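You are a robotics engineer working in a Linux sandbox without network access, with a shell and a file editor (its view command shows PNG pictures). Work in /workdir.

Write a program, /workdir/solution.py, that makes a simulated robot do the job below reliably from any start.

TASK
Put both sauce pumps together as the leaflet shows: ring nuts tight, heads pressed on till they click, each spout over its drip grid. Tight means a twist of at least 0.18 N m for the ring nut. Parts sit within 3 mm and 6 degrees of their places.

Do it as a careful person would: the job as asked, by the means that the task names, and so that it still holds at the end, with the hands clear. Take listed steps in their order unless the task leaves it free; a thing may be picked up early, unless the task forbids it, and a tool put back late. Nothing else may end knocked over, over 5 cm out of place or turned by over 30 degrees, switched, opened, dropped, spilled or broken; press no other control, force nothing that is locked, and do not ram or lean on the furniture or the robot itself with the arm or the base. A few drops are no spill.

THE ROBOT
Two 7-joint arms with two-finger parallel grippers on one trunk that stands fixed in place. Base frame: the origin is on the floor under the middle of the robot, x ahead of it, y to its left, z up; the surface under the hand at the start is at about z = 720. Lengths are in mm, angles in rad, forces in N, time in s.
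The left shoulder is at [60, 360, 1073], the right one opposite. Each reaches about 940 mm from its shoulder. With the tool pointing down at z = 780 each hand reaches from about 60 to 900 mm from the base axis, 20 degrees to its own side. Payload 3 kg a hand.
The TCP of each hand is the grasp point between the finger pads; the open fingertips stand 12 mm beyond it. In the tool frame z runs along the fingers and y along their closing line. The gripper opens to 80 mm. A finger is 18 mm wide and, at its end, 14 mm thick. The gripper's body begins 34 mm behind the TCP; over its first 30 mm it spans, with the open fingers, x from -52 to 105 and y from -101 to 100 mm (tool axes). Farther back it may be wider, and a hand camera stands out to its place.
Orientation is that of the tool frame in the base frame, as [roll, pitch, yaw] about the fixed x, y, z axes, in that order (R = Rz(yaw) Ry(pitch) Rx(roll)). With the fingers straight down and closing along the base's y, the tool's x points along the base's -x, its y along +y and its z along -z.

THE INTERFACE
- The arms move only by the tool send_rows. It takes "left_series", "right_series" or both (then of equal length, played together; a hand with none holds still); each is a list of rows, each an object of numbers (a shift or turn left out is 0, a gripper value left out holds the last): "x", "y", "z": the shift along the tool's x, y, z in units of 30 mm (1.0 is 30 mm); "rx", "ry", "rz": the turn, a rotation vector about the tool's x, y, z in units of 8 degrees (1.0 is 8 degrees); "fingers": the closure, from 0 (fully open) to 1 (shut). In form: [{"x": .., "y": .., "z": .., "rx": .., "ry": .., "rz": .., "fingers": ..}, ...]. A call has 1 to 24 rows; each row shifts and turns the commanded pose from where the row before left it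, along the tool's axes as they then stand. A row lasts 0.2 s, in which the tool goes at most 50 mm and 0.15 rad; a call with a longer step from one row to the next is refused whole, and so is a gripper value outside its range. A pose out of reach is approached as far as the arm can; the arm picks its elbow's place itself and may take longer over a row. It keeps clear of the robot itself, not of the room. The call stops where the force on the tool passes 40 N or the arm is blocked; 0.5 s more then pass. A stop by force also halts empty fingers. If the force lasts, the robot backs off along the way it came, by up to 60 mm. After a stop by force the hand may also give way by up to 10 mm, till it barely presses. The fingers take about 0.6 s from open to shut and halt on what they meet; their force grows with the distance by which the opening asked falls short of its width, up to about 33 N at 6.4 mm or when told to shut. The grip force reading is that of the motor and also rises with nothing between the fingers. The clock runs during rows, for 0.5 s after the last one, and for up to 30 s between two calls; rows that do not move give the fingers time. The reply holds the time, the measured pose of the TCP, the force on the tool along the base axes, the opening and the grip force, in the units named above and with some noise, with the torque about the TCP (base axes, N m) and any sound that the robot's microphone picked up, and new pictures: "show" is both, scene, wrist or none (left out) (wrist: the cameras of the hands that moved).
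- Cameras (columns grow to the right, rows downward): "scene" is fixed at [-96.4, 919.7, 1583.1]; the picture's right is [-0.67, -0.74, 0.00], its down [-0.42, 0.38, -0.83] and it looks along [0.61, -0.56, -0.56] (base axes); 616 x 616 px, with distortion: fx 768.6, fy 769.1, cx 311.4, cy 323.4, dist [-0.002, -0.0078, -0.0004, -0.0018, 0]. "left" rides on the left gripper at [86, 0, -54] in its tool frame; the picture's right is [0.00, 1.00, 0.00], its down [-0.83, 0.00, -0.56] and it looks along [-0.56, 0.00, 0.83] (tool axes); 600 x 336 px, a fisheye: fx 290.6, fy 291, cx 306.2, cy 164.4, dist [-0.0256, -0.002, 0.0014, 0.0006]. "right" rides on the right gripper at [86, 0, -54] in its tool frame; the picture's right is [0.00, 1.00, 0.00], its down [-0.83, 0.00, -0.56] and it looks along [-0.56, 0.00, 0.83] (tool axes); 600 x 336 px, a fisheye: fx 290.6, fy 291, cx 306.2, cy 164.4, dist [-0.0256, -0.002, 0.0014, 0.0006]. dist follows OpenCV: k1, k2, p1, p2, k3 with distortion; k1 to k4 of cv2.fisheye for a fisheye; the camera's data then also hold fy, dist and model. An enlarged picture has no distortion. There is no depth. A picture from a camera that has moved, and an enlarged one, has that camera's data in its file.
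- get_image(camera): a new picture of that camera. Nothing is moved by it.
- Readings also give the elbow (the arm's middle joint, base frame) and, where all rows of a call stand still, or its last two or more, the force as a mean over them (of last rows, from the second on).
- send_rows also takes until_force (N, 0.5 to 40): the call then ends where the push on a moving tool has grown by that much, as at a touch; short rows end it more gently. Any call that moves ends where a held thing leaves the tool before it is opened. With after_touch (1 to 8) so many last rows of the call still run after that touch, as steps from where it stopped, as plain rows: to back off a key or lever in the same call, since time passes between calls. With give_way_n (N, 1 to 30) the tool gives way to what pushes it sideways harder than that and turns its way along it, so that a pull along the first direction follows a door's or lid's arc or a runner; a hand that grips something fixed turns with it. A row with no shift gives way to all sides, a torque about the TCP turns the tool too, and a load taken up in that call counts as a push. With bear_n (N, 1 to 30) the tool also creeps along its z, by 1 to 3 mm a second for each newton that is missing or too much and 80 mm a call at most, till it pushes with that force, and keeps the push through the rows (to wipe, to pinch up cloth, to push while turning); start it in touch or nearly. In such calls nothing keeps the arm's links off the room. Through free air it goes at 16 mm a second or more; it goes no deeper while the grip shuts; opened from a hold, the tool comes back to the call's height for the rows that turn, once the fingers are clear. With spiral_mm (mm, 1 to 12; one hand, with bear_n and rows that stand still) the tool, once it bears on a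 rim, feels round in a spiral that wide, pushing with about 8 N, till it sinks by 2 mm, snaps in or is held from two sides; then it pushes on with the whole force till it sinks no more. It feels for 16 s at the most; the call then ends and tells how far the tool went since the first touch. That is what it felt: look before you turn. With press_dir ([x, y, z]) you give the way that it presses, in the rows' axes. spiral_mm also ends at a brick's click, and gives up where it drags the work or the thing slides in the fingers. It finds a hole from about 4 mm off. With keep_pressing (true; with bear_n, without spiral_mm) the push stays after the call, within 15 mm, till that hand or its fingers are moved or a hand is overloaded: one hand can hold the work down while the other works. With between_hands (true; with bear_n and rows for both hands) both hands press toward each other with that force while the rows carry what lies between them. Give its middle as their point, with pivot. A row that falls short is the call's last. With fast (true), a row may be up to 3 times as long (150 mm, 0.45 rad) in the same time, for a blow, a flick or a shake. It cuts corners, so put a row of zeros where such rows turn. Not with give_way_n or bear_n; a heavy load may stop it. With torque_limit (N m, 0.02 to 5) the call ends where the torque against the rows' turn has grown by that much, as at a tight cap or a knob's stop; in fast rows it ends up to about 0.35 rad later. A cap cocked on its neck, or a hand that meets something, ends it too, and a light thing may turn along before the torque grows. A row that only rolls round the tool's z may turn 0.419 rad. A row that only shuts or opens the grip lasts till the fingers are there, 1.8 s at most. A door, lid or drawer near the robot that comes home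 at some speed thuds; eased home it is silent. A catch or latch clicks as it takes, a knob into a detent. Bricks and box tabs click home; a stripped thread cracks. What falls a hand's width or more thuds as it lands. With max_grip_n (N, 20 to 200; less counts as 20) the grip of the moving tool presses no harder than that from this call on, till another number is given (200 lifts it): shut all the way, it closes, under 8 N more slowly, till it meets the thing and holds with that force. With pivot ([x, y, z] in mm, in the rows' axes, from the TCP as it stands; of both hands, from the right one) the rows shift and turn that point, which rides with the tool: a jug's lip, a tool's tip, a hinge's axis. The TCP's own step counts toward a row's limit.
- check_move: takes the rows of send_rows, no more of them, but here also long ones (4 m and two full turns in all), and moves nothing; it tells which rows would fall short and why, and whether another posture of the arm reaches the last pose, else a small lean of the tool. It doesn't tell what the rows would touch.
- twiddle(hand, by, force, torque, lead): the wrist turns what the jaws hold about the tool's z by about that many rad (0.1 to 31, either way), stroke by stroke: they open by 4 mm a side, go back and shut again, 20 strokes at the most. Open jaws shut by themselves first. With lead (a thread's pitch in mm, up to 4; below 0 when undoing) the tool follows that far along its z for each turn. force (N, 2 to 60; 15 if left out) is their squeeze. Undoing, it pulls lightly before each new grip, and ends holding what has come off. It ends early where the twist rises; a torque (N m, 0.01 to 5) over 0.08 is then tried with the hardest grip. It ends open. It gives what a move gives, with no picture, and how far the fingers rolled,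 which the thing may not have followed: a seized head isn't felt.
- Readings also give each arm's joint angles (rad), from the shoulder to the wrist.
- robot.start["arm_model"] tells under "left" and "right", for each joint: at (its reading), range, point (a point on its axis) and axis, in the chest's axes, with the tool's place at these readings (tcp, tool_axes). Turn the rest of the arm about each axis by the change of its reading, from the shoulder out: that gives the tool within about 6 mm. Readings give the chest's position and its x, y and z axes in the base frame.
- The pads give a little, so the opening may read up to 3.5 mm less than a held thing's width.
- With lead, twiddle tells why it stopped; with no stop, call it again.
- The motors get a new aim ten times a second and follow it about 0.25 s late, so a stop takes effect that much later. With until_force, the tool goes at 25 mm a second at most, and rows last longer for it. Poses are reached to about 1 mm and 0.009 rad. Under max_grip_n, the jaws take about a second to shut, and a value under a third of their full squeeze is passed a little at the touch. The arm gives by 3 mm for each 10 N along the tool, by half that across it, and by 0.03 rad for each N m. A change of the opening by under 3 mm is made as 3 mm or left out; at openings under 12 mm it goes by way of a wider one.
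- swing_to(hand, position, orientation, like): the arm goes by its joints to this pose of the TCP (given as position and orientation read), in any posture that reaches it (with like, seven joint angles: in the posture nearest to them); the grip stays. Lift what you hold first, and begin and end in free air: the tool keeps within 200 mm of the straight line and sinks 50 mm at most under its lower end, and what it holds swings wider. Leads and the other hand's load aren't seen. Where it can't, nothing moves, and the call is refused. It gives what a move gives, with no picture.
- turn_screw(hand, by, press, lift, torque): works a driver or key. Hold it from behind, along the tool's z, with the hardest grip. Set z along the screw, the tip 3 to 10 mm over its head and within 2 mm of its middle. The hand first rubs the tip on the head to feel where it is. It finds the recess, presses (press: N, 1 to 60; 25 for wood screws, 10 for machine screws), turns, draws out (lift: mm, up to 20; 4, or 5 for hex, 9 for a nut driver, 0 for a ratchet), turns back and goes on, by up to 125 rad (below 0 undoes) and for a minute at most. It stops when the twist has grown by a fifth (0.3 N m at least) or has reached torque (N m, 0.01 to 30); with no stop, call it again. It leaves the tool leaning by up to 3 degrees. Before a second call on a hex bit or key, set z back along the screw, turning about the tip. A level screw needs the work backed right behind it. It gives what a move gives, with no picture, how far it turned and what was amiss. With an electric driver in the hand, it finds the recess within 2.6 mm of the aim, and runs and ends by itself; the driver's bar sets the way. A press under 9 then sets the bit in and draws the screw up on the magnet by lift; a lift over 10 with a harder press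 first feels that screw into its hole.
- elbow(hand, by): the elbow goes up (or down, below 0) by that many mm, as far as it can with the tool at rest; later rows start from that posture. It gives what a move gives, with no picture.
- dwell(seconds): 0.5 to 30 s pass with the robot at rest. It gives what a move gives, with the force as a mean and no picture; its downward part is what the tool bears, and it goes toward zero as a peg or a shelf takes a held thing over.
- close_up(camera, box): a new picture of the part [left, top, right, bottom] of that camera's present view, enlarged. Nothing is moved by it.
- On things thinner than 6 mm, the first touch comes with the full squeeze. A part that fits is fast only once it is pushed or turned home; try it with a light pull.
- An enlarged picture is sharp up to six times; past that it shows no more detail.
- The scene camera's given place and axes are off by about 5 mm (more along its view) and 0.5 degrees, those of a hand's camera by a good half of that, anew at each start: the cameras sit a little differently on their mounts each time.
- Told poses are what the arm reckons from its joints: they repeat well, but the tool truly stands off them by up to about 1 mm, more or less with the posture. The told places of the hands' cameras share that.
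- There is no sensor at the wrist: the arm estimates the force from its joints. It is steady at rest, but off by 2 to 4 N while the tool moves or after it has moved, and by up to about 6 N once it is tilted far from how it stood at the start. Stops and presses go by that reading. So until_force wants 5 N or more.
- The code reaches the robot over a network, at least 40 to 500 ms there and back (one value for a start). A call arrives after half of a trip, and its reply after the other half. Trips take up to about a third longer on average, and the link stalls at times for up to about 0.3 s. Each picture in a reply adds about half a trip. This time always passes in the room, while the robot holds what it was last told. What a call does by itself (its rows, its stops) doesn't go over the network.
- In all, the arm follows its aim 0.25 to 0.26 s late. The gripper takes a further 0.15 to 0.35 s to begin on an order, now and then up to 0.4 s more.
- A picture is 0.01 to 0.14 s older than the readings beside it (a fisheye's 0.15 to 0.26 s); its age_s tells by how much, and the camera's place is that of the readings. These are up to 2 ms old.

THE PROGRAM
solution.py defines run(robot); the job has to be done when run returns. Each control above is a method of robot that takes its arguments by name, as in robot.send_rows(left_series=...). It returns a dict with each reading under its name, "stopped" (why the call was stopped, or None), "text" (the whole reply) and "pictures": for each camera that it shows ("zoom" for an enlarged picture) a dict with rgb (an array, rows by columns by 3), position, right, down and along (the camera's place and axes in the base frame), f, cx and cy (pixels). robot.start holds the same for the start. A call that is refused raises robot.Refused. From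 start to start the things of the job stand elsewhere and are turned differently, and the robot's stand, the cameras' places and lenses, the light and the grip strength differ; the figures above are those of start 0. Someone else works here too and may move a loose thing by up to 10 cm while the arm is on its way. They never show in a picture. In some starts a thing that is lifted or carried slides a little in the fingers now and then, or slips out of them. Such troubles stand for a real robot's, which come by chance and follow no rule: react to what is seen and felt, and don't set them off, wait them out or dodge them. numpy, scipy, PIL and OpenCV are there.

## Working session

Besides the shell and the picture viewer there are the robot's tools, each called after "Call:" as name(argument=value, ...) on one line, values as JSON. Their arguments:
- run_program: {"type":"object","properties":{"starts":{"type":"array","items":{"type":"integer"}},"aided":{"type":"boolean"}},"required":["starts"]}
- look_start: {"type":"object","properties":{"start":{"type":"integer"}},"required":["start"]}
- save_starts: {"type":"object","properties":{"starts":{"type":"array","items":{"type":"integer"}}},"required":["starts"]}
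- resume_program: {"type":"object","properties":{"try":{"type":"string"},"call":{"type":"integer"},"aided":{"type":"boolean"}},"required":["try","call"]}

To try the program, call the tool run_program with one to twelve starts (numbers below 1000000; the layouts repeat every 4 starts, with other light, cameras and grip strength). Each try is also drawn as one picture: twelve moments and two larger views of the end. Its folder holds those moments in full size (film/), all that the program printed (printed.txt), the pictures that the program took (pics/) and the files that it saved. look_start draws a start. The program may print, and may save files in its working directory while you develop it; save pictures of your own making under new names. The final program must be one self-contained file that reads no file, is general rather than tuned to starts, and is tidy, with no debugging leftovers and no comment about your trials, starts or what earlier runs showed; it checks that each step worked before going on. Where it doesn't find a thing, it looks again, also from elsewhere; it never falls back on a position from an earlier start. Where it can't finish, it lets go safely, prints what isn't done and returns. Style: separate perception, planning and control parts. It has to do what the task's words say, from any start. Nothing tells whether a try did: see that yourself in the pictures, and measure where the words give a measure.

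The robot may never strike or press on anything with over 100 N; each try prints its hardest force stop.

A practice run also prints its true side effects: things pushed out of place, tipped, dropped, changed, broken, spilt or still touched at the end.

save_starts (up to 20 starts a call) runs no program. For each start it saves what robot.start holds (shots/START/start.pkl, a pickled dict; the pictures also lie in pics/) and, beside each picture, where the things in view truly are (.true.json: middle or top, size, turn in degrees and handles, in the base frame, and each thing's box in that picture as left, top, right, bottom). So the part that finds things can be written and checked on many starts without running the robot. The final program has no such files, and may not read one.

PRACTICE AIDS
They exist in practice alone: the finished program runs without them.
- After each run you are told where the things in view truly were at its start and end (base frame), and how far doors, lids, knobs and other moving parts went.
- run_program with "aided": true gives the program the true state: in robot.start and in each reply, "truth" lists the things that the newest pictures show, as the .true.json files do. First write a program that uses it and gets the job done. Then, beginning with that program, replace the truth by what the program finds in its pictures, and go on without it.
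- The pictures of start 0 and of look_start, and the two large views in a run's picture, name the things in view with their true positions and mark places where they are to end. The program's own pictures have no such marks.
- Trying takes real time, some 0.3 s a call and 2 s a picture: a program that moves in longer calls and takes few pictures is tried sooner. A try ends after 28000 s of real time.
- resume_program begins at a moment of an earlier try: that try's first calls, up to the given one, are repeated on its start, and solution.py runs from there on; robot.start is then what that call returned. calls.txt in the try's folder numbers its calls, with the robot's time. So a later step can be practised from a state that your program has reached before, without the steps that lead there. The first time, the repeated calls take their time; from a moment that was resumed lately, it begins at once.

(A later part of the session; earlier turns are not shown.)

```bash
cd /workdir; cat src/e_planning.py
```

```text
# ======================================================================================
# PLANNING 1: the leaflet
# ======================================================================================


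@dataclass(eq=False)
class Step:
    """A step of the leaflet. Its heights are those of the part's foot above the station's."""

    name: str
    kinds: dict          # the kind of part for each sauce
    guide: str           # what the part is lined up on
    datum: str           # what its place is checked against
    mouth: float         # where it begins to go in or on
    stop: float          # how far the hand takes it down
    rest: float          # where it ends
    lands: bool = True   # whether it is felt to land at the stop; if not, it is let fall from there
    fastened: bool = False
    x: float = WELL_X


def either(kind):
    return dict.fromkeys(SAUCE_TINTS, kind)


LEAFLET = [Step("drip grid", either(GRID), "station", "station", 15, 11, 8, lands=False, x=SEAT_X),
           Step("lid", either(LID), "station", "station", 92, 85, 85),
           Step("barrel", either(BARREL), "lid", "lid", 116, 36, 36),
           Step("ball", either(BALL), "barrel", "barrel", 128, 128, 38, lands=False),
           Step("spring", either(SPRING), "barrel", "barrel", 128, 99, 43, lands=False),
           Step("plunger", PLUNGERS, "barrel", "barrel", 128, 96, 93, lands=False),
           Step("ring nut", either(NUT), "plunger", "lid", 171, 114, 106.5, fastened=True),
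           Step("collar", either(COLLAR), "plunger", "ring nut", 171, 132.5, 132.5),
           Step("head", HEADS, "plunger", "ring nut", 171, 165.5, 157.5, fastened=True)]


class Pump:
    """One side of the station, with the colour of its sauce, the parts fitted there so far and the steps yet to do."""

    def __init__(self, station, side, tint):
        self.side, self.tint, self.parts, self.to_do = side, tint, {"station": station}, list(LEAFLET)

    def seat(self, step, height):
        return np.array([step.x, self.side * WELL_Y, height])

    def pose(self, step, height, base):
        """The pose of a step's part at a height, facing the station's front, reckoned from a part that is fitted."""
        turn = base.pose.R if base.kind is STATION else self.parts["station"].pose.R
        return Pose(base.pose.p + turn @ (self.seat(step, height) - base.seat), turn @ about("z", 180))


# ======================================================================================
# PLANNING 2: reach, clearance, grasps, viewpoints and places to hand a part over
# ======================================================================================

FINGER_PLAY = 5.0
YAW_STEP = 10
TRANSFER_COST = 4.0
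FITTING_CARE = 1.5
SWING_SAG = 65.0
CARRY_GAP, CARRY_HEIGHT = 20.0, 30.0
WRIST_RADIUS = 55.0
BETWEEN_ARMS = (640, 0)


def tool_rotation(yaw, tilt):
    """Fingers down; a positive tilt points them along the yaw and lowers the camera."""
    return about("z", yaw) @ about("y", -tilt) @ np.diag([-1.0, 1.0, -1.0])


def placed(points, positions, rotations):
    """The points of a body at each of many poses."""
    return np.matmul(points.astype(np.float32), rotations.astype(np.float32).transpose(0, 2, 1)) + positions[:, None]


class Arm:
    """Where an arm reaches and in which posture, from the robot's model of it."""

    def __init__(self, start, side):
        model = start["arm_model"][side]
        joints = np.array(model["point"], float)
        hand, spindle = model["tcp"] - joints[5], np.array(model["axis"][6])
        self.sign = 1 if side == "left" else -1
        self.shoulder = start["chest position"] + joints[1] @ np.array(start["chest axes"])
        self.upper, self.fore = np.linalg.norm(joints[3] - joints[1]), np.linalg.norm(joints[5] - joints[3])
        self.length, self.offset = abs(hand @ spindle), np.linalg.norm(np.cross(hand, spindle))
        self.ranges = np.degrees(model["range"])

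    def wrist(self, positions, rotations):
        """The wrist's place from the shoulder, and the last joint's angle (degrees)."""
        axis, back = rotations[..., 2], -rotations[..., 0]
        flange = positions - self.length * axis - self.shoulder
        outward = unit(flange - (flange * axis).sum(-1, keepdims=True) * axis)
        twist = self.sign * np.degrees(np.arctan2((np.cross(back, outward) * axis).sum(-1), (back * outward).sum(-1)))
        middle = self.ranges[6].mean()
        return flange - self.offset * outward, middle + wrap(twist - middle)

    def underside(self, positions, rotations):
        """For each of many poses, points under the wrist and the end of the forearm."""
        wrist = self.wrist(positions, rotations)[0]
        across = unit(np.cross(rotations[..., 2], wrist))
        points = [wrist + side * across - back * unit(wrist) for side in range(-90, 91, 30) for back in (-30, 10, 50, 110)]
        return self.shoulder + np.stack(points, -2) - WRIST_RADIUS * UP

    def slack(self, positions, rotations):
        """How far (mm) the arm is from being stretched straight."""
        return self.upper + self.fore - np.linalg.norm(self.wrist(positions, rotations)[0], axis=-1)

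    def joints(self, positions, rotations):
        """Joint angles (degrees) near those that reach the poses with the elbow up."""
        wrist, twist = self.wrist(positions, rotations)
        distance = np.linalg.norm(wrist, axis=-1)
        span = np.clip(distance, abs(self.upper - self.fore) + 1, self.upper + self.fore - 1)
        at_shoulder = np.arccos((self.upper ** 2 + span ** 2 - self.fore ** 2) / (2 * self.upper * span))
        at_elbow = np.arccos((self.upper ** 2 + self.fore ** 2 - span ** 2) / (2 * self.upper * self.fore))
        lean = np.arccos(wrist[..., 2] / distance) - at_shoulder - 0.255
        bend = math.pi - at_elbow + 0.467
        tilt = np.arctan2((rotations[..., 2] * unit(wrist * [1, 1, 0])).sum(-1), -rotations[..., 2, 2])
        heading, none = -self.sign * np.arctan2(wrist[..., 1], wrist[..., 0]), np.zeros_like(lean)
        return np.degrees(np.stack([heading, lean, none, bend, none, math.pi - lean - bend - tilt, np.radians(twist)], -1))

    def strain(self, positions, rotations, rise=0.0):
        """The cost of tool poses, and of rising from them; infinite beyond reach."""
        slack = np.minimum(self.slack(positions, rotations), self.slack(positions + rise * UP, rotations))
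        joints = self.joints(positions, rotations)
        spare = np.minimum(joints - self.ranges[:, 0], self.ranges[:, 1] - joints)[..., 5:].min(-1)
        cost = (20 / np.maximum(slack, 1)) ** 2 + (joints[..., 6] / 130) ** 2 + (12 / np.maximum(spare, 1)) ** 2
        return np.where((slack > 4) & (spare > 10), cost, np.inf)

    def within_reach(self, pose):
        """The pose, drawn in towards the shoulder as far as needed."""
        while self.slack(pose.p, pose.R) < 4:
            pose = pose.shifted(2 * unit((self.shoulder - pose.p) * [1, 1, 0]))
        return pose

    def halfway(self, start, end):
        """An upright pose between two others, on the way round that the last joint has to take."""
        twist = np.mean([self.wrist(pose.p, pose.R)[1] for pose in (start, end)])
        poses = [Pose((start.p + end.p) / 2 + 40 * UP, tool_rotation(yaw, 0)) for yaw in range(0, 360, YAW_STEP)]
        return self.within_reach(min(poses, key=lambda pose: abs(self.wrist(pose.p, pose.R)[1] - twist)))


class Relief:
    """Distances from whatever stands on the bench, each thing taken as solid from its top down."""

    LAYER, LAYERS, FAR = 2.0, 120, 60

    def __init__(self, scene, *without):
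        self.base, self.heights = scene.height, scene.heights(scene.bodies(*without), scene.ground)
        self.top = self.base + self.heights[self.heights > scene.ground].max(initial=CLUTTER_HEIGHT)
        self.mishaps = scene.mishaps

    def distances(self):
        """Layer by layer, the distances sideways and in any direction."""
        beside, around = [], []
        for layer in range(self.LAYERS):
            free = (self.heights <= layer * self.LAYER).astype(np.uint8)
            gaps = (cv2.distanceTransform(free, cv2.DIST_L2, 3) - 0.5) * MAP_CELL
            beside.append(np.clip(gaps, 0, self.FAR if layer else 0).astype(np.uint8))
            around.append(np.minimum(beside[-1], around[-1] + int(self.LAYER)) if layer else beside[-1])
        return np.array(beside), np.array(around)

    def clearance(self, points, sideways=False):
        """The smallest distance of each row of points."""
        layers = np.clip((points[..., 2] - self.base) / self.LAYER + 0.45, 0, self.LAYERS - 1).astype(np.int32)
        return self.distances[0 if sideways else 1][(layers, *map_cells(points))].min(-1).astype(float)

    def crowding(self, arm, positions, rotations, opening):
        """The cost of hand poses for their nearness to things; infinite if they would touch."""
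        fingers = self.clearance(placed(finger_shape(round(opening)).skin(6.0), positions, rotations), sideways=True)
        palm = self.clearance(placed(PALM.skin(11.0), positions, rotations))
        wrist = self.clearance(arm.underside(positions, rotations))
        cost = sum((wanted / np.maximum(gap, 0.1)) ** 2 for gap, wanted in ((fingers, 5), (palm, 10), (wrist, 25)))
        return np.where((fingers >= 2) & (palm >= 4) & (wrist >= 15), cost, np.inf)

    def hiding(self, point, eyes):
        """For each eye, how much (0 to 1) the things round a point stand in the way of seeing it."""
        rays = point + unit(eyes - point)[:, None] * np.arange(24, 130, 4)[:, None]
        return np.clip(1 - self.clearance(rays) / 15, 0, 1)

    def reserve(self, points):
        """Marks the mat under and round the points as taken."""
        taken = np.zeros(MAP_SIZE, bool)
        taken[map_cells(points)] = True
        self.heights[ndimage.binary_dilation(taken, iterations=12) & (self.heights <= 0)] = 0.5


class Grasps:
    """The ways to hold a kind of part, as tool poses in its frame, in rows of one yaw each."""

    def __init__(self, kind):
        self.kind, flat = kind, len(kind.widths) > 1
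        self.yaw_step = 90 if flat else YAW_STEP
        yaws, tilts = np.arange(0, 360, self.yaw_step), [*range(-60, 61, 5)] + [-90, -75, 75, 90] * bool(kind.lying)
        ways = list(itertools.product(yaws, tilts, (0, -5, 5, -10, 10) if flat else (0, -4, 4, -7, 7, -10, 10)))
        self.rows, self.tilts = len(yaws), np.array([tilt for _, tilt, _ in ways])
        self.widths = np.array([kind.widths[yaw // 90 % len(kind.widths)] for yaw, _, _ in ways])
        self.rotations = np.array([tool_rotation(yaw, tilt) for yaw, tilt, _ in ways])
        self.positions = np.array([about("z", yaw)[:, 0] * offset for yaw, _, offset in ways])
        lean = np.radians(np.abs(self.tilts))
        self.positions[:, 2] = kind.floor + FINGERTIP * np.cos(lean) + kind.ledge * np.sin(lean)
        self.costs = (self.tilts / 30) ** 2 + np.array([(offset / (10 if flat else 7)) ** 2 for _, _, offset in ways])
        shortfall = np.array([-offset * np.sign(tilt) for _, tilt, offset in ways])
        self.costs[(shortfall < 0) | (shortfall > 4 + np.abs(self.tilts) * (0.4 if flat else 0.1))] = np.inf
        for width in kind.widths:
            hand = np.vstack([finger_shape(round(width + 2 * play)).skin(8.0) for play in (2, FINGER_PLAY)] + [PALM.skin(20.0)])
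            hand = hand[np.linalg.norm(hand, axis=1) < 130]
            which = np.flatnonzero(np.isfinite(self.costs) & (self.widths == width))
            touching = kind.shape.distance(placed(hand, self.positions[which], self.rotations[which])).min(1) < 1.5
            self.costs[which[touching]] = np.inf

    @staticmethod
    @functools.lru_cache(maxsize=None)
    def of(kind):
        return Grasps(kind)

    def pose(self, index):
        return Pose(self.positions[index], self.rotations[index])

    def site_costs(self, arm, pose, relief, wanted=True):
        """The cost of each grasp with the part at this pose."""
        pose = pose.at_height(max(pose.p[2], relief.base))
        positions, rotations = pose.apply(self.positions), pose.R @ self.rotations
        allowed = np.isfinite(self.costs) & wanted & (rotations[:, 2, 2] < -0.45)
        costs = np.where(allowed, arm.strain(positions, rotations, rise=90), np.inf)
        for width in self.kind.widths:
            which = np.flatnonzero(np.isfinite(costs) & (self.widths == width))
            costs[which] += relief.crowding(arm, positions[which], rotations[which], width + 2 * FINGER_PLAY)
            costs[which] += 4 * relief.hiding(Part(self.kind, pose).crown, positions[which] + rotations[which] @ LENS)
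        for mishap in relief.mishaps:
            near = np.linalg.norm(positions - mishap.p, axis=1) < 40
            costs += 4 * near * np.exp((np.einsum("nij,ij->n", rotations, mishap.R) - 3) / 0.15)
        return costs

    def blindness(self):
        """The cost of each grasp for having what is under the part at the picture's border, or behind the part."""
        lenses = self.positions + self.rotations @ LENS
        sights = np.einsum("ni,nij->nj", -8 * UP - lenses, self.rotations)
        angles = np.degrees(np.arctan2(-sights[:, 0], sights[:, 2]))
        aside = np.hypot(lenses[:, 0], lenses[:, 1]) - self.kind.shape.skin()[:, 1].max()
        return (np.maximum(20 - angles, 0) / 4) ** 2 + (np.maximum(35 - aside, 0) / 10) ** 2

    def fitting_costs(self, arm, goal, relief):
        """The cost of each grasp with the part at its goal, over the whole stroke if it is screwed down there."""
        costs = FITTING_CARE * self.site_costs(arm, goal.pose, relief).reshape(self.rows, -1)
        costs = np.max([np.roll(costs, turn, 0) for turn in range(self.kind.stroke // self.yaw_step + 1)], axis=0).ravel()
        return costs + self.blindness()

    def turns(self):
        """By how many rows the part can be turned and look the same."""
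        return range(0, self.rows, max(self.kind.period // self.yaw_step, 1))

    def best_turn(self, costs):
        """For each grasp, the least of the costs over the turns that leave the part looking the same."""
        rolled = np.array([np.roll(costs.reshape(self.rows, -1), -turn, 0).ravel() for turn in self.turns()])
        return rolled.min(0), np.array(self.turns())[rolled.argmin(0)] * self.yaw_step


def depth_of_grasp(part, tool):
    """How far below a part's top the fingertips are."""
    return part.crown[2] - tool.apply(finger_shape(round(part.kind.widths[0])).skin(10.0))[:, 2].min()


# A goal is where a part is to go, with the fitted parts that the hand need not avoid there.
Goal = namedtuple("Goal", "pose passed")
Transfer = namedtuple("Transfer", "cost hand part grasp width goal")


def plan_transfer(hand, part, source_costs, goal, goal_costs):
    """The best way for a hand to take a part to a goal, given what each grasp costs at either end."""
    grasps = Grasps.of(part.kind)
    goal_costs, turns = grasps.best_turn(goal_costs)
    costs = source_costs + goal_costs + grasps.costs
    best = int(costs.argmin())
    return Transfer(costs[best], hand, part, grasps.pose(best), grasps.widths[best], goal @ Pose(R=about("z", turns[best])))


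def plan_to_spot(hand, part, costs, spot, relief):
    """The best transfer between a spot on the mat and a place where the grasps have these costs."""
    grasps = Grasps.of(part.kind)
    wanted = np.isfinite(grasps.best_turn(costs)[0])
    return plan_transfer(hand, part, costs, spot, grasps.site_costs(hand.arm, spot, relief, wanted))


def cheapest(transfers):
    return min(transfers, key=lambda transfer: transfer.cost)


def route_cost(route):
    return sum(transfer.cost for transfer in route) + TRANSFER_COST * (len(route) - 1)


def free_spots(kind, relief, count, stance=Pose()):
    """Poses on the bare mat with room for a part in that stance, spread out; roomy ones between the arms come first."""
    skin, spots = stance.apply(kind.shape.skin(5.0)), []
    borne = ndimage.distance_transform_edt(relief.heights == 0) * MAP_CELL > 8 + 0.12 * kind.shape.extent
    flat = ndimage.distance_transform_edt(relief.heights <= 0) * MAP_CELL > 3
    places = map_points(relief.base).reshape(*MAP_SIZE, 3)[::2, ::2][borne[::2, ::2]]
    for yaw in (150, 180, 210) if stance.lean else range(0, kind.period, 15) if kind.period else [0]:
        turned = skin @ about("z", yaw).T
        foot = turned[skin[:, 2] < 0.5][::3]
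        left = places[flat[map_cells(places[:, None] + foot)].all(1)]
        room = relief.clearance(left[:, None] + turned[::4] + 2 * UP, sideways=True)
        worth = np.minimum(room, 45) - 0.05 * np.linalg.norm(left[:, :2] - BETWEEN_ARMS, axis=1)
        pose = Pose(R=about("z", yaw)) @ stance
        spots += [(value, pose.shifted(place)) for value, place, gap in zip(worth, left, room) if gap >= 4]
    chosen = []
    for _, spot in best_first(spots):
        if len(chosen) < count and all(spot.distance(other) > 25 for other in chosen):
            chosen.append(spot)
    return chosen


def plan_route(hands, part, goal, relief):
    """The transfers that take a part to its goal: one, or two with a new grip on the mat between them."""
    grasps = Grasps.of(part.kind)
    sources = {hand: grasps.site_costs(hand.arm, part.pose, relief) for hand in hands}
    arrivals = {hand: grasps.fitting_costs(hand.arm, goal, relief) for hand in hands}
    route = [cheapest(plan_transfer(hand, part, sources[hand], goal.pose, arrivals[hand]) for hand in hands)]
    finisher = min(hands, key=lambda hand: arrivals[hand].min())
    least = min((costs + grasps.costs).min() for costs in sources.values()) + (arrivals[finisher] + grasps.costs).min()
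    if least + TRANSFER_COST + 1 < route_cost(route):
        for spot in free_spots(part.kind, relief, 12):
            first = cheapest(plan_to_spot(hand, part, sources[hand], spot, relief) for hand in hands)
            if first.cost + TRANSFER_COST < route_cost(route):
                second = plan_to_spot(finisher, part, arrivals[finisher], spot, relief)
                route = min(route, [first, second], key=route_cost)
    return route


def plan_any_route(hands, part, goal, relief):
    """A route that, if need be, begins by laying a toppled part down with its top towards the robot."""
    route = plan_route(hands, part, goal, relief)
    if route_cost(route) > 8 * TRANSFER_COST and not part.upright:
        sources = {hand: Grasps.of(part.kind).site_costs(hand.arm, part.pose, relief) for hand in hands}
        for spot in free_spots(part.kind, relief, 3, part.kind.stances[-1]):
            first = cheapest(plan_to_spot(hand, part, sources[hand], spot, relief) for hand in hands)
            if first.cost < route_cost(route):
                route = min(route, [first] + plan_route(hands, Part(part.kind, spot), goal, relief), key=route_cost)
    return route


def plan_aside(hands, scene, neighbour, route):
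    """A transfer that sets a part down out of the way of a route."""
    grasps, relief = Grasps.of(neighbour.kind), Relief(scene, neighbour)
    for transfer in route:
        relief.reserve(transfer.goal.apply(transfer.part.shape.skin(5.0)))
        for pose in (transfer.part.pose, transfer.goal):
            tool = pose @ transfer.grasp
            limb = np.vstack([tool.apply(PALM.skin(11.0)), transfer.hand.arm.underside(tool.p, tool.R) - 30 * UP])
            relief.reserve(limb[limb[:, 2] < neighbour.crown[2] + 15])
    sources = {hand: grasps.site_costs(hand.arm, neighbour.pose, relief) for hand in hands}
    return min((plan_to_spot(hand, neighbour, sources[hand], spot, relief)
                for spot in free_spots(neighbour.kind, relief, 6) for hand in hands), key=lambda t: t.cost, default=None)


def plan_move(hands, scene, part, goal):
    """The transfers that take a part to its goal, after any that set hindering neighbours aside.

    Their cost is infinite if there is no way."""
    route = plan_any_route(hands, part, goal, Relief(scene, part, *goal.passed))
    loose = [other for other in scene.parts if other is not part and not other.fitted and not other.kind.stand]
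    loose.sort(key=lambda other: min(other.pose.distance(part.pose), other.pose.distance(goal.pose)))
    for group in [[other] for other in loose[:5]] + [loose[:2], loose[:4]]:
        if route_cost(route) > (3 + len(group)) * TRANSFER_COST:
            freed = plan_any_route(hands, part, goal, Relief(scene, part, *group, *goal.passed))
            if route_cost(freed) + len(group) * (TRANSFER_COST + 1) < route_cost(route):
                asides = [plan_aside(hands, scene, neighbour, freed) for neighbour in group]
                route = min(route, asides + freed, key=route_cost) if all(asides) else route
    return route


def hand_cost(hand, tool, relief):
    """The cost of one pose of a hand that is about to let go."""
    return float(hand.arm.strain(tool.p, tool.R, rise=60) + relief.crowding(hand.arm, tool.p[None], tool.R[None], hand.gape)[0])


def plan_put_back(hand, scene, origin):
    """Where to stand the load as it now lies in the hand: where it came from, or on a free spot."""
    kind, relief = hand.load.kind, Relief(scene, hand.load)
    spots = [origin] + ([] if kind.stand else free_spots(kind, relief, 6))
    goals = [spot @ Pose(R=about("z", yaw)) for spot in spots for yaw in range(0, 360, kind.period or 20)]
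    return min(goals, key=lambda goal: hand_cost(hand, hand.holding(goal), relief) + goal.distance(origin) / 100
               + goal.angle(origin) / 100)


@functools.lru_cache(maxsize=None)
def looking_poses():
    """Tool poses about a point that have it in the camera's picture, with the directions and lengths of their sight."""
    positions, rotations, sights, spans = [], [], [], []
    for yaw, tilt in itertools.product(range(0, 360, YAW_STEP), range(-40, 21, 10)):
        turn = tool_rotation(yaw, tilt)
        for angle, span in itertools.product(np.radians([20, 30, 40]), (150, 190, 240, 300, 380)):
            sight = turn @ [-math.sin(angle), 0, math.cos(angle)]
            positions.append(-span * sight - turn @ LENS)
            rotations.append(turn)
            sights.append(sight)
            spans.append(span)
    return np.array(positions), np.array(rotations), np.array(sights), np.array(spans)


def plan_look(arm, point, relief, like, slant=30.0, span=190, avoid=(), hang=FINGERTIP):
    """A tool pose near the rotation like that sees a point from about that slant and span, unlike the sights to avoid."""
    offsets, rotations, sights, spans = looking_poses()
    positions = point + offsets
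    slants = np.degrees(np.arccos(np.minimum(-sights[:, 2], 1)))
    turn = np.degrees(np.arccos(np.clip((np.einsum("nij,ij->n", rotations, like) - 1) / 2, -1, 1)))
    costs = arm.strain(positions, rotations) + (np.log(spans / span) / 0.4) ** 2 + turn / 30
    costs += ((slants - slant) / (3 + slant / 2)) ** 2
    for sight in avoid:
        costs += 25 * np.exp((sights @ sight - 1) / 0.08)
    costs[positions[:, 2] - hang < relief.base + TALLEST_PART + 10] = np.inf
    best = np.argsort(costs)[:400]
    hand = np.vstack([finger_shape(round(FULL_OPENING)).skin(10.0), PALM.skin(20.0)])
    room = relief.clearance(placed(hand, positions[best], rotations[best]) - (hang - FINGERTIP) * UP)
    room = np.minimum(room, relief.clearance(arm.underside(positions[best], rotations[best])))
    surface = np.append(point[:2], max(point[2], relief.base + relief.heights[map_cells(point)]))
    costs = costs[best] + np.where(room < 20, np.inf, 0) + 12 * relief.hiding(surface, surface - sights[best])
    index = best[costs.argmin()]
    return Pose(positions[index], rotations[index]) if np.isfinite(costs.min()) else None


def sweep(start, end, turn, bow):
    """Poses from start to end that turn by so many degrees about the upright and bow sideways by so many millimetres."""
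    unturned, side = end.turned(about("z", -turn), end.p), np.cross(UP, unit((end.p - start.p) * [1, 1, 0]))
    count = math.ceil(max((start.distance(end) + abs(bow)) / 24, (abs(turn) + start.angle(unturned)) / 6, 1))
    poses = [(share, start.towards(unturned, share)) for share in np.linspace(0, 1, count + 1)]
    return [pose.turned(about("z", share * turn), pose.p).shifted(4 * share * (1 - share) * bow * side) for share, pose in poses]


def plan_carry(arm, relief, start, end, points):
    """The poses by which a loaded hand that fills the points keeps low and over the bare mat; none if it cannot."""
    tops = ndimage.maximum_filter(relief.heights, int(2 * CARRY_GAP / MAP_CELL) + 1)
    littered = ndimage.distance_transform_edt((relief.heights >= 0) & (relief.heights < 1)) * MAP_CELL < 35
    least, ways = relief.base + np.maximum(tops + CARRY_GAP, CARRY_HEIGHT), [(np.inf, [])]
    turn = wrap(end.yaw - start.yaw)
    for turn, bow in itertools.product((turn, turn - math.copysign(360, turn)), range(-120, 121, 30)):
        poses = sweep(start, end, turn, bow)
        positions, rotations = np.array([pose.p for pose in poses]), np.array([pose.R for pose in poses])
        cloud = np.hstack([placed(points, positions, rotations), arm.underside(positions, rotations)])
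        heights = positions[:, 2] + (least[map_cells(cloud)] - cloud[..., 2]).max(1)
        heights[[0, -1]] = np.maximum(heights[[0, -1]], [start.p[2], end.p[2]])
        apart = np.abs(np.subtract.outer(*[np.arange(len(poses))] * 2))
        positions[:, 2] = (heights - 25 * np.maximum(apart - 1, 0)).max(1)
        jumps = np.abs(np.diff(arm.wrist(positions, rotations)[1])).max() > 30
        if np.isfinite(arm.strain(positions, rotations)).all() and not jumps:
            cells = map_cells(positions)
            cost = positions[:, 2].mean() + 2 * len(poses) + 4 * littered[cells].sum() + 8 * (relief.heights[cells] < 0).sum()
            ways.append((cost, [Pose(*pose) for pose in zip(positions, rotations)] + [end]))
    return min(ways, key=lambda way: way[0])[1]


def plan_way(arm, relief, start, end, points):
    """The two poses between which a hand that fills the points has to swing on its way; none if it can go straight."""
    poses = [start.towards(end, share) for share in np.linspace(0, 1, 12)]
    cloud = np.array([pose.apply(points) for pose in poses])
    if start.distance(end) < 200 and start.angle(end) < 50:
        room = relief.clearance(cloud)
        if room.min() >= min(15, max(min(room[0], room[-1]) - 1, 4)):
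            return []
    height = relief.top + SWING_SAG + max(pose.p[2] - held[:, 2].min() for pose, held in zip(poses, cloud))
    return [arm.within_reach(pose.raised(max(height - pose.p[2], 0))) for pose in (start, end)]
```

```bash
cd /workdir; cat src/f_control.py src/g_bench.py
```

```text
# ======================================================================================
# CONTROL 1: one hand
# ======================================================================================

ROWS_PER_CALL, SHIFT_UNIT, TURN_UNIT = 24, 30.0, math.radians(8)
TOUCH_FORCE, FULL_GRIP, SQUEEZE = 7.0, 200, 4.5


class Setback(Exception):
    """Something has not gone as planned, and the step has to be taken up anew."""


class Slip(Setback):
    """The load has left the fingers."""


class Refusal(Setback):
    """The robot has refused a call."""


def row_between(start, end):
    step = start.inverse() @ end
    values = np.r_[step.p / SHIFT_UNIT, rotation_vector(step.R) / TURN_UNIT]
    return dict(zip(("x", "y", "z", "rx", "ry", "rz"), values.tolist()))


class Hand:
    """An arm with its gripper, its camera and the part that it holds (load, at hold in the tool's frame).

    pose is where the tool is read to be, aim where it is reckoned to have been sent; gape is how far the
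    fingers were last opened, grip how far apart they were when they last shut."""

    def __init__(self, robot, side):
        self.robot, self.side, self.arm = robot, side, Arm(robot.start, side)
        self.load, self.hold, self.slipped, self.parked, self.clicked = None, None, False, False, False
        self.read(robot.start)
        self.aim, self.gape, self.grip = self.pose, FULL_OPENING, 0.0
        picture = robot.start["pictures"][side]
        told = self.pose.inverse() @ camera_pose(picture)
        self.lens, self.mount = Pose(LENS, told.R), Pose(told.p - LENS)
        self.focal, self.centre = picture["f"], np.array([picture["cx"], picture["cy"]])
        self.frame = np.array(np.shape(picture["rgb"])[1::-1])

    def read(self, reply):
        position, orientation, self.opening, force, moment = (
            reply[f"{self.side}_{name}"] for name in ("position", "orientation", "grip_width", "contact_force", "moment"))
        self.pose = Pose(position, Rotation.from_euler("xyz", orientation).as_matrix())
        self.force, self.moment = np.array(force), np.array(moment)
        self.clicked |= any(sound in reply["text"].partition("heard")[2] for sound in ("snap", "click"))
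        if self.load:
            self.load.pose = self.pose @ self.hold

    def order(self, control, **arguments):
        """Calls one of the robot's motions and returns why it was stopped, if it was."""
        try:
            reply = control(**arguments)
        except self.robot.Refused as refusal:
            raise Refusal(f"the {self.side} arm refused a move: {refusal}") from refusal
        self.read(reply)
        if self.load and not self.slipped and (self.opening < self.grip - 2 or "left the tool" in reply["text"]):
            self.aim, self.slipped = self.pose, True
            raise Slip(f"the {self.load.kind.name} slipped out of the fingers")
        return reply["stopped"]

    def send(self, rows, **options):
        return self.order(self.robot.send_rows, **{self.side + "_series": rows}, **options)

    def follow(self, poses, **options):
        """Takes the tool through the poses, a row for each."""
        for first in range(0, len(poses), ROWS_PER_CALL):
            leg = [self.aim] + poses[first:first + ROWS_PER_CALL]
            stopped = self.send([row_between(start, end) for start, end in zip(leg, leg[1:])], **options)
            drifted = stopped or options or self.pose.distance(leg[-1]) > 3
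            self.aim = self.pose if drifted else leg[-1].towards(self.pose, 0.35)
            if stopped:
                return stopped
        return None

    def glide(self, goals, step=30.0, **options):
        """Goes straight from pose to pose, by up to that many millimetres a row."""
        poses = []
        for start, end in zip([self.aim] + goals, goals):
            count = math.ceil(max(start.distance(end) / step, start.angle(end) / 6.5, 1))
            poses += [start.towards(end, (row + 1) / count) for row in range(count)]
        return self.follow(poses, **options)

    def move(self, *goals):
        """Goes straight from pose to pose through free air."""
        if self.glide(list(goals), 36):
            raise Setback(f"the {self.side} hand met something on its way")

    def trim(self, goal, tolerance=0.6):
        """Goes to a pose and corrects what the arm's friction leaves over, unless the tool bears on something."""
        free = self.force
        for _ in range(3):
            off = self.pose.distance(goal) > tolerance or self.pose.angle(goal) > 0.6 * tolerance
            if off and np.linalg.norm(self.force - free) < TOUCH_FORCE:
                self.move(goal)
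        if self.pose.distance(goal) > 4 or self.pose.angle(goal) > 3:
            raise Setback(f"the {self.side} hand does not get where it is sent")

    def feel(self, goal, step=2.0, force=TOUCH_FORCE):
        """Creeps towards a pose and returns whether it touched something."""
        return bool(self.glide([goal], step, until_force=force))

    def press(self, force, rows=1, **options):
        """Bears straight down with that force."""
        self.send([{}] * rows, bear_n=force, press_dir=(-self.pose.R[2]).tolist(), **options)
        self.aim = self.pose

    def orbit(self, start, end, centre, pace, **options):
        """Goes from one pose to another round the upright through centre, by so many degrees a row."""
        turn = wrap(end.yaw - start.yaw)
        shares = np.linspace(0, 1, math.ceil(abs(turn) / pace - 0.01) + 1)[1:]
        return self.follow([start.turned(about("z", share * turn), centre) for share in shares], **options)

    def swing(self, goal, splits=2):
        """Goes by the joints to a pose, in the arm's best posture; in halves, if they find no way there at once."""
        self.parked, like = False, np.radians(self.arm.joints(goal.p, goal.R)).tolist()
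        try:
            stopped = self.order(self.robot.swing_to, hand=self.side, position=goal.p.tolist(), like=like,
                                 orientation=Rotation.from_matrix(goal.R).as_euler("xyz").tolist())
        except Refusal:
            if not splits:
                return self.move(goal)
            self.swing(self.arm.halfway(self.pose, goal), splits - 1)
            return self.swing(goal, splits - 1)
        self.aim = self.pose if stopped else goal
        if stopped:
            raise Setback(f"the {self.side} hand met something on its way")

    def settle(self):
        for _ in range(4):
            before = self.pose
            self.send([{}])
            if self.pose.distance(before) < 0.25:
                return

    def open(self, gape):
        self.load, self.slipped, self.gape = None, False, min(gape, FULL_OPENING)
        if abs(self.opening - self.gape) > 1.5:
            self.send([{"fingers": 1 - self.gape / FULL_OPENING}])

    def shut(self, width, force=None):
        """Grips something of that width: with a given force, or else by shutting just enough to hold it."""
        least = 0 if force else width - SQUEEZE
        self.send([{"fingers": 1 - least / FULL_OPENING}], max_grip_n=force or FULL_GRIP)
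        self.grip = self.opening
        if abs(self.grip - width) > SQUEEZE - 1.3:
            raise Setback(f"the {self.side} fingers shut to {self.grip:.0f} mm on a part of {width:.0f} mm")

    def carry(self, part):
        """Takes note of where the part lies in the hand."""
        self.load, self.hold = part, self.pose.inverse() @ part.pose

    def holding(self, pose):
        """The tool's pose that has the load at this pose."""
        return pose @ self.hold.inverse()

    def outline(self):
        """Points on the hand and its load, in the tool's frame."""
        points = [finger_shape(round(self.opening)).skin(10.0), PALM.skin(20.0)]
        return np.vstack(points + ([self.hold.apply(self.load.shape.skin(8.0))] if self.load else []))

    def photograph(self, points=None):
        """An enlarged view of the points, or of the whole middle of the camera's picture."""
        self.settle()
        middle, half = self.frame / 2, self.frame[1] / 2
        if points is not None:
            local = (self.pose @ self.mount @ self.lens).local(points)
            angles = np.arctan2(np.linalg.norm(local[:, :2], axis=1), local[:, 2])
            pixels = np.clip(self.centre + self.focal * angles[:, None] * unit(local[:, :2]), 0, self.frame)
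            half = min(max(np.ptp(pixels, axis=0).max() / 2 + 8, self.frame[0] / 12), half)
            middle = np.clip((pixels.min(0) + pixels.max(0)) / 2, half, self.frame - half)
        reply = self.robot.close_up(camera=self.side, box=[int(edge) for edge in (*(middle - half), *(middle + half))])
        return View(reply["pictures"]["zoom"], self.pose, self.opening, self.mount)


# ======================================================================================
# CONTROL 2: looking at, taking and bringing things
# ======================================================================================

REST_PLACE = np.array([430.0, 450.0, 1060.0])
SURVEY = {"right": [((740, -100, 730), 400, 0, -10), ((770, 90, 750), 400, 30, 12), ((740, -60, 730), 400, -25, 5)],
          "left": [((730, 30, 740), 400, -20, 0), ((780, 190, 770), 350, 35, 18), ((760, 190, 750), 380, 0, -14),
                   ((780, 220, 770), 350, -45, 8), ((750, 470, 730), 400, 0, -10), ((750, 470, 730), 400, 28, 8)]}
SURVEY_TURNS = (0, 30, -30, 15, -15)


class Bench:
    """Both hands at work on the scene. origin is where the last part was picked up, target the tool's pose
    for the work in hand."""

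    def __init__(self, robot):
        self.hands, self.scene = [Hand(robot, "right"), Hand(robot, "left")], Scene()
        self.origin = self.target = None

    def go(self, hand, goal):
        """Takes a hand to a pose, over whatever stands between."""
        if self.scene.ground is None:
            return hand.swing(goal)
        trip, hand.parked = (hand.arm, Relief(self.scene, hand.load), hand.pose, goal, hand.outline()), False
        way = plan_carry(*trip) if hand.load else []
        note("carry", len(way), np.array([hand.load and (pose @ hand.hold).p[2] - self.scene.height for pose in way[::3]]).round()) if hand.load else 0  #dev
        if way:
            return hand.move(*way)
        way = plan_way(*trip)
        if way:
            if hand.pose.distance(way[0]) > 3:
                hand.move(way[0])
            hand.swing(way[1])
        if hand.pose.distance(goal) > 3 or not way:
            hand.move(goal)

    def park(self, hand):
        if not hand.parked:
            self.go(hand, Pose(REST_PLACE * [1, hand.arm.sign, 1], tool_rotation(0, 0)))
            hand.parked = True

    def travel(self, hand, goal):
        """Takes a hand to a pose with the other one out of the way."""
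        self.park(self.hands[hand is self.hands[0]])
        self.go(hand, goal)

    def look_at(self, hand, point, like=None, **wishes):
        """Brings a hand to where its camera sees the point."""
        pose = plan_look(hand.arm, point, Relief(self.scene, hand.load), hand.pose.R if like is None else like, **wishes)
        if pose is None:
            raise Setback(f"the {hand.side} camera has no way to look at a part")
        self.travel(hand, pose)

    def look_round(self, hand, turn):
        """Views of the hand's share of the bench, from a series of poses turned by so many degrees."""
        views = []
        for point, span, yaw, tilt in SURVEY[hand.side]:
            attitude = tool_rotation(yaw + turn, tilt)
            self.travel(hand, Pose(point - attitude @ (LENS + span * hand.lens.axis), attitude))
            views.append(hand.photograph())
        return views

    def survey(self):
        """Looks the bench over with both cameras till everything is found, and returns the last views."""
        for turn in SURVEY_TURNS:
            views = []
            for hand in self.hands:
                own = self.look_round(hand, turn)
                if not turn:
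                    align_on_fingers(own, hand.opening)
                views += own
            self.scene.discover(views, [(hand.mount, Pose(hand.mount.p)) for hand in self.hands])
            note("survey", [kind.name for kind, _ in self.scene.missing()], self.scene.height, views)  #dev
            if not self.scene.missing():
                break
        return views

    def seek(self, turn):
        """Looks for what is missing: from several sides where it was last seen, then all over the bench.

        Doubtful sightings count only once there is nowhere else to look."""
        scene, views, found = self.scene, [], []
        near, scene.last_seen = scene.last_seen, None
        while near is not None and scene.missing() and len(views) < 4:
            hand = min(self.hands, key=lambda hand: np.linalg.norm(near - hand.arm.shoulder) + 60 * hand.parked)
            self.look_at(hand, near, span=340, avoid=[unit(near - view.camera.p) for view in views])
            views.append(hand.photograph())
            if len(views) > 1:
                found = scene.recover(views, near[:2] - 130, near[:2] + 130)
        if scene.missing():
            views, (low, high) = [view for hand in self.hands for view in self.look_round(hand, turn)], scene.area
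            scene.admit(found + scene.recover(views, low - [0, 100], high + [40, 100]))

    def confirm(self, part, view, reach):
        """Corrects a standing part's pose from a view, if it is within reach of where it is thought to be."""
        before = part.pose
        score = find_standing(part, view, self.scene.bodies(), reach)
        note("confirm", part, view, self.scene.bodies(), before, score)  #dev
        if score < part.kind.sure - 0.1:
            self.scene.forget(part)
            raise Setback(f"the {part.kind.name} is not where it was")

    def take(self, transfer):
        """Picks a part up."""
        hand, part = transfer.hand, transfer.part
        self.target = part.pose @ transfer.grasp
        self.look_at(hand, part.middle, self.target.R, span=240)
        self.confirm(part, hand.photograph(), 5)
        hand.open(transfer.width + 2 * FINGER_PLAY)
        rise = depth_of_grasp(part, part.pose @ transfer.grasp) + 20
        self.travel(hand, (part.pose @ transfer.grasp).raised(rise))
        self.confirm(part, hand.photograph(part.outline()), 3)
        grasp = part.pose @ transfer.grasp
        hand.trim(grasp.raised(rise - 10), 1.0)
        try:
            if hand.feel(grasp, 4.0):
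                raise Setback(f"the fingers met something beside the {part.kind.name}")
            hand.trim(grasp, 0.8)
            hand.shut(transfer.width)
        except Setback:
            self.scene.forget(part)
            raise
        hand.carry(part)
        hand.hold, self.origin = hand.hold.shifted([0, -hand.hold.p[1], 0]), part.pose
        hand.move(hand.pose.raised(30))

    def check_load(self, hand, view, reach):
        """Corrects where the load lies in the hand, if the view shows enough of it."""
        part = hand.load
        if view.exposure(part, self.scene.bodies()) > 0.3:
            before = part.pose  #dev
            score = find_in_hand(part, view, self.scene.bodies(part), reach)
            note("in hand", part, view, self.scene.bodies(), before, score)  #dev
            hand.carry(part)

    def let_go(self, hand, part):
        """Opens the fingers a little and draws them up clear of the part."""
        hand.open(hand.gape)
        hand.move(hand.pose.raised(max(depth_of_grasp(part, hand.pose), 10) + 25))

    def set_down(self, hand, spot):
        """Stands the load on a spot."""
        part, self.target = hand.load, hand.holding(spot)
        self.travel(hand, hand.holding(spot.raised(25)))
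        self.check_load(hand, hand.photograph(part.outline()), 9)
        hand.trim(hand.holding(spot.raised(6)), 0.7)
        hand.feel(hand.holding(spot.raised(-4)), 1.0)
        self.let_go(hand, part)
        part.pose = spot
        self.confirm(part, hand.photograph(part.outline()), 5)

    def fetch(self, kind, goal):
        """Takes up a part of that kind in a way that suits the goal, and returns that transfer."""
        for _ in range(8):
            routes = [plan_move(self.hands, self.scene, part, goal) for part in self.scene.loose(kind)]
            if not routes:
                raise Setback(f"no {kind.name} is to be seen")
            route = min(routes, key=route_cost)
            note("route", route)  #dev
            if not np.isfinite(route_cost(route)):
                break
            self.take(route[0])
            if len(route) == 1:
                return route[0]
            self.set_down(route[0].hand, route[0].goal)
        raise Setback(f"there is no way to bring the {kind.name} to its place")

    def free_hands(self):
        """Draws the hands up out of the work and puts back what they hold."""
        for hand in self.hands:
            if hand.slipped:
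                self.scene.forget(hand.load)
            if hand.slipped or not hand.load:
                hand.open(hand.gape)
            rise = min(Relief(self.scene, hand.load).top + 10 - hand.pose.apply(hand.outline())[:, 2].min(), 100)
            if rise > 0:
                hand.move(hand.arm.within_reach(hand.pose.raised(rise)))
            if hand.load:
                self.set_down(hand, plan_put_back(hand, self.scene, self.origin))
```

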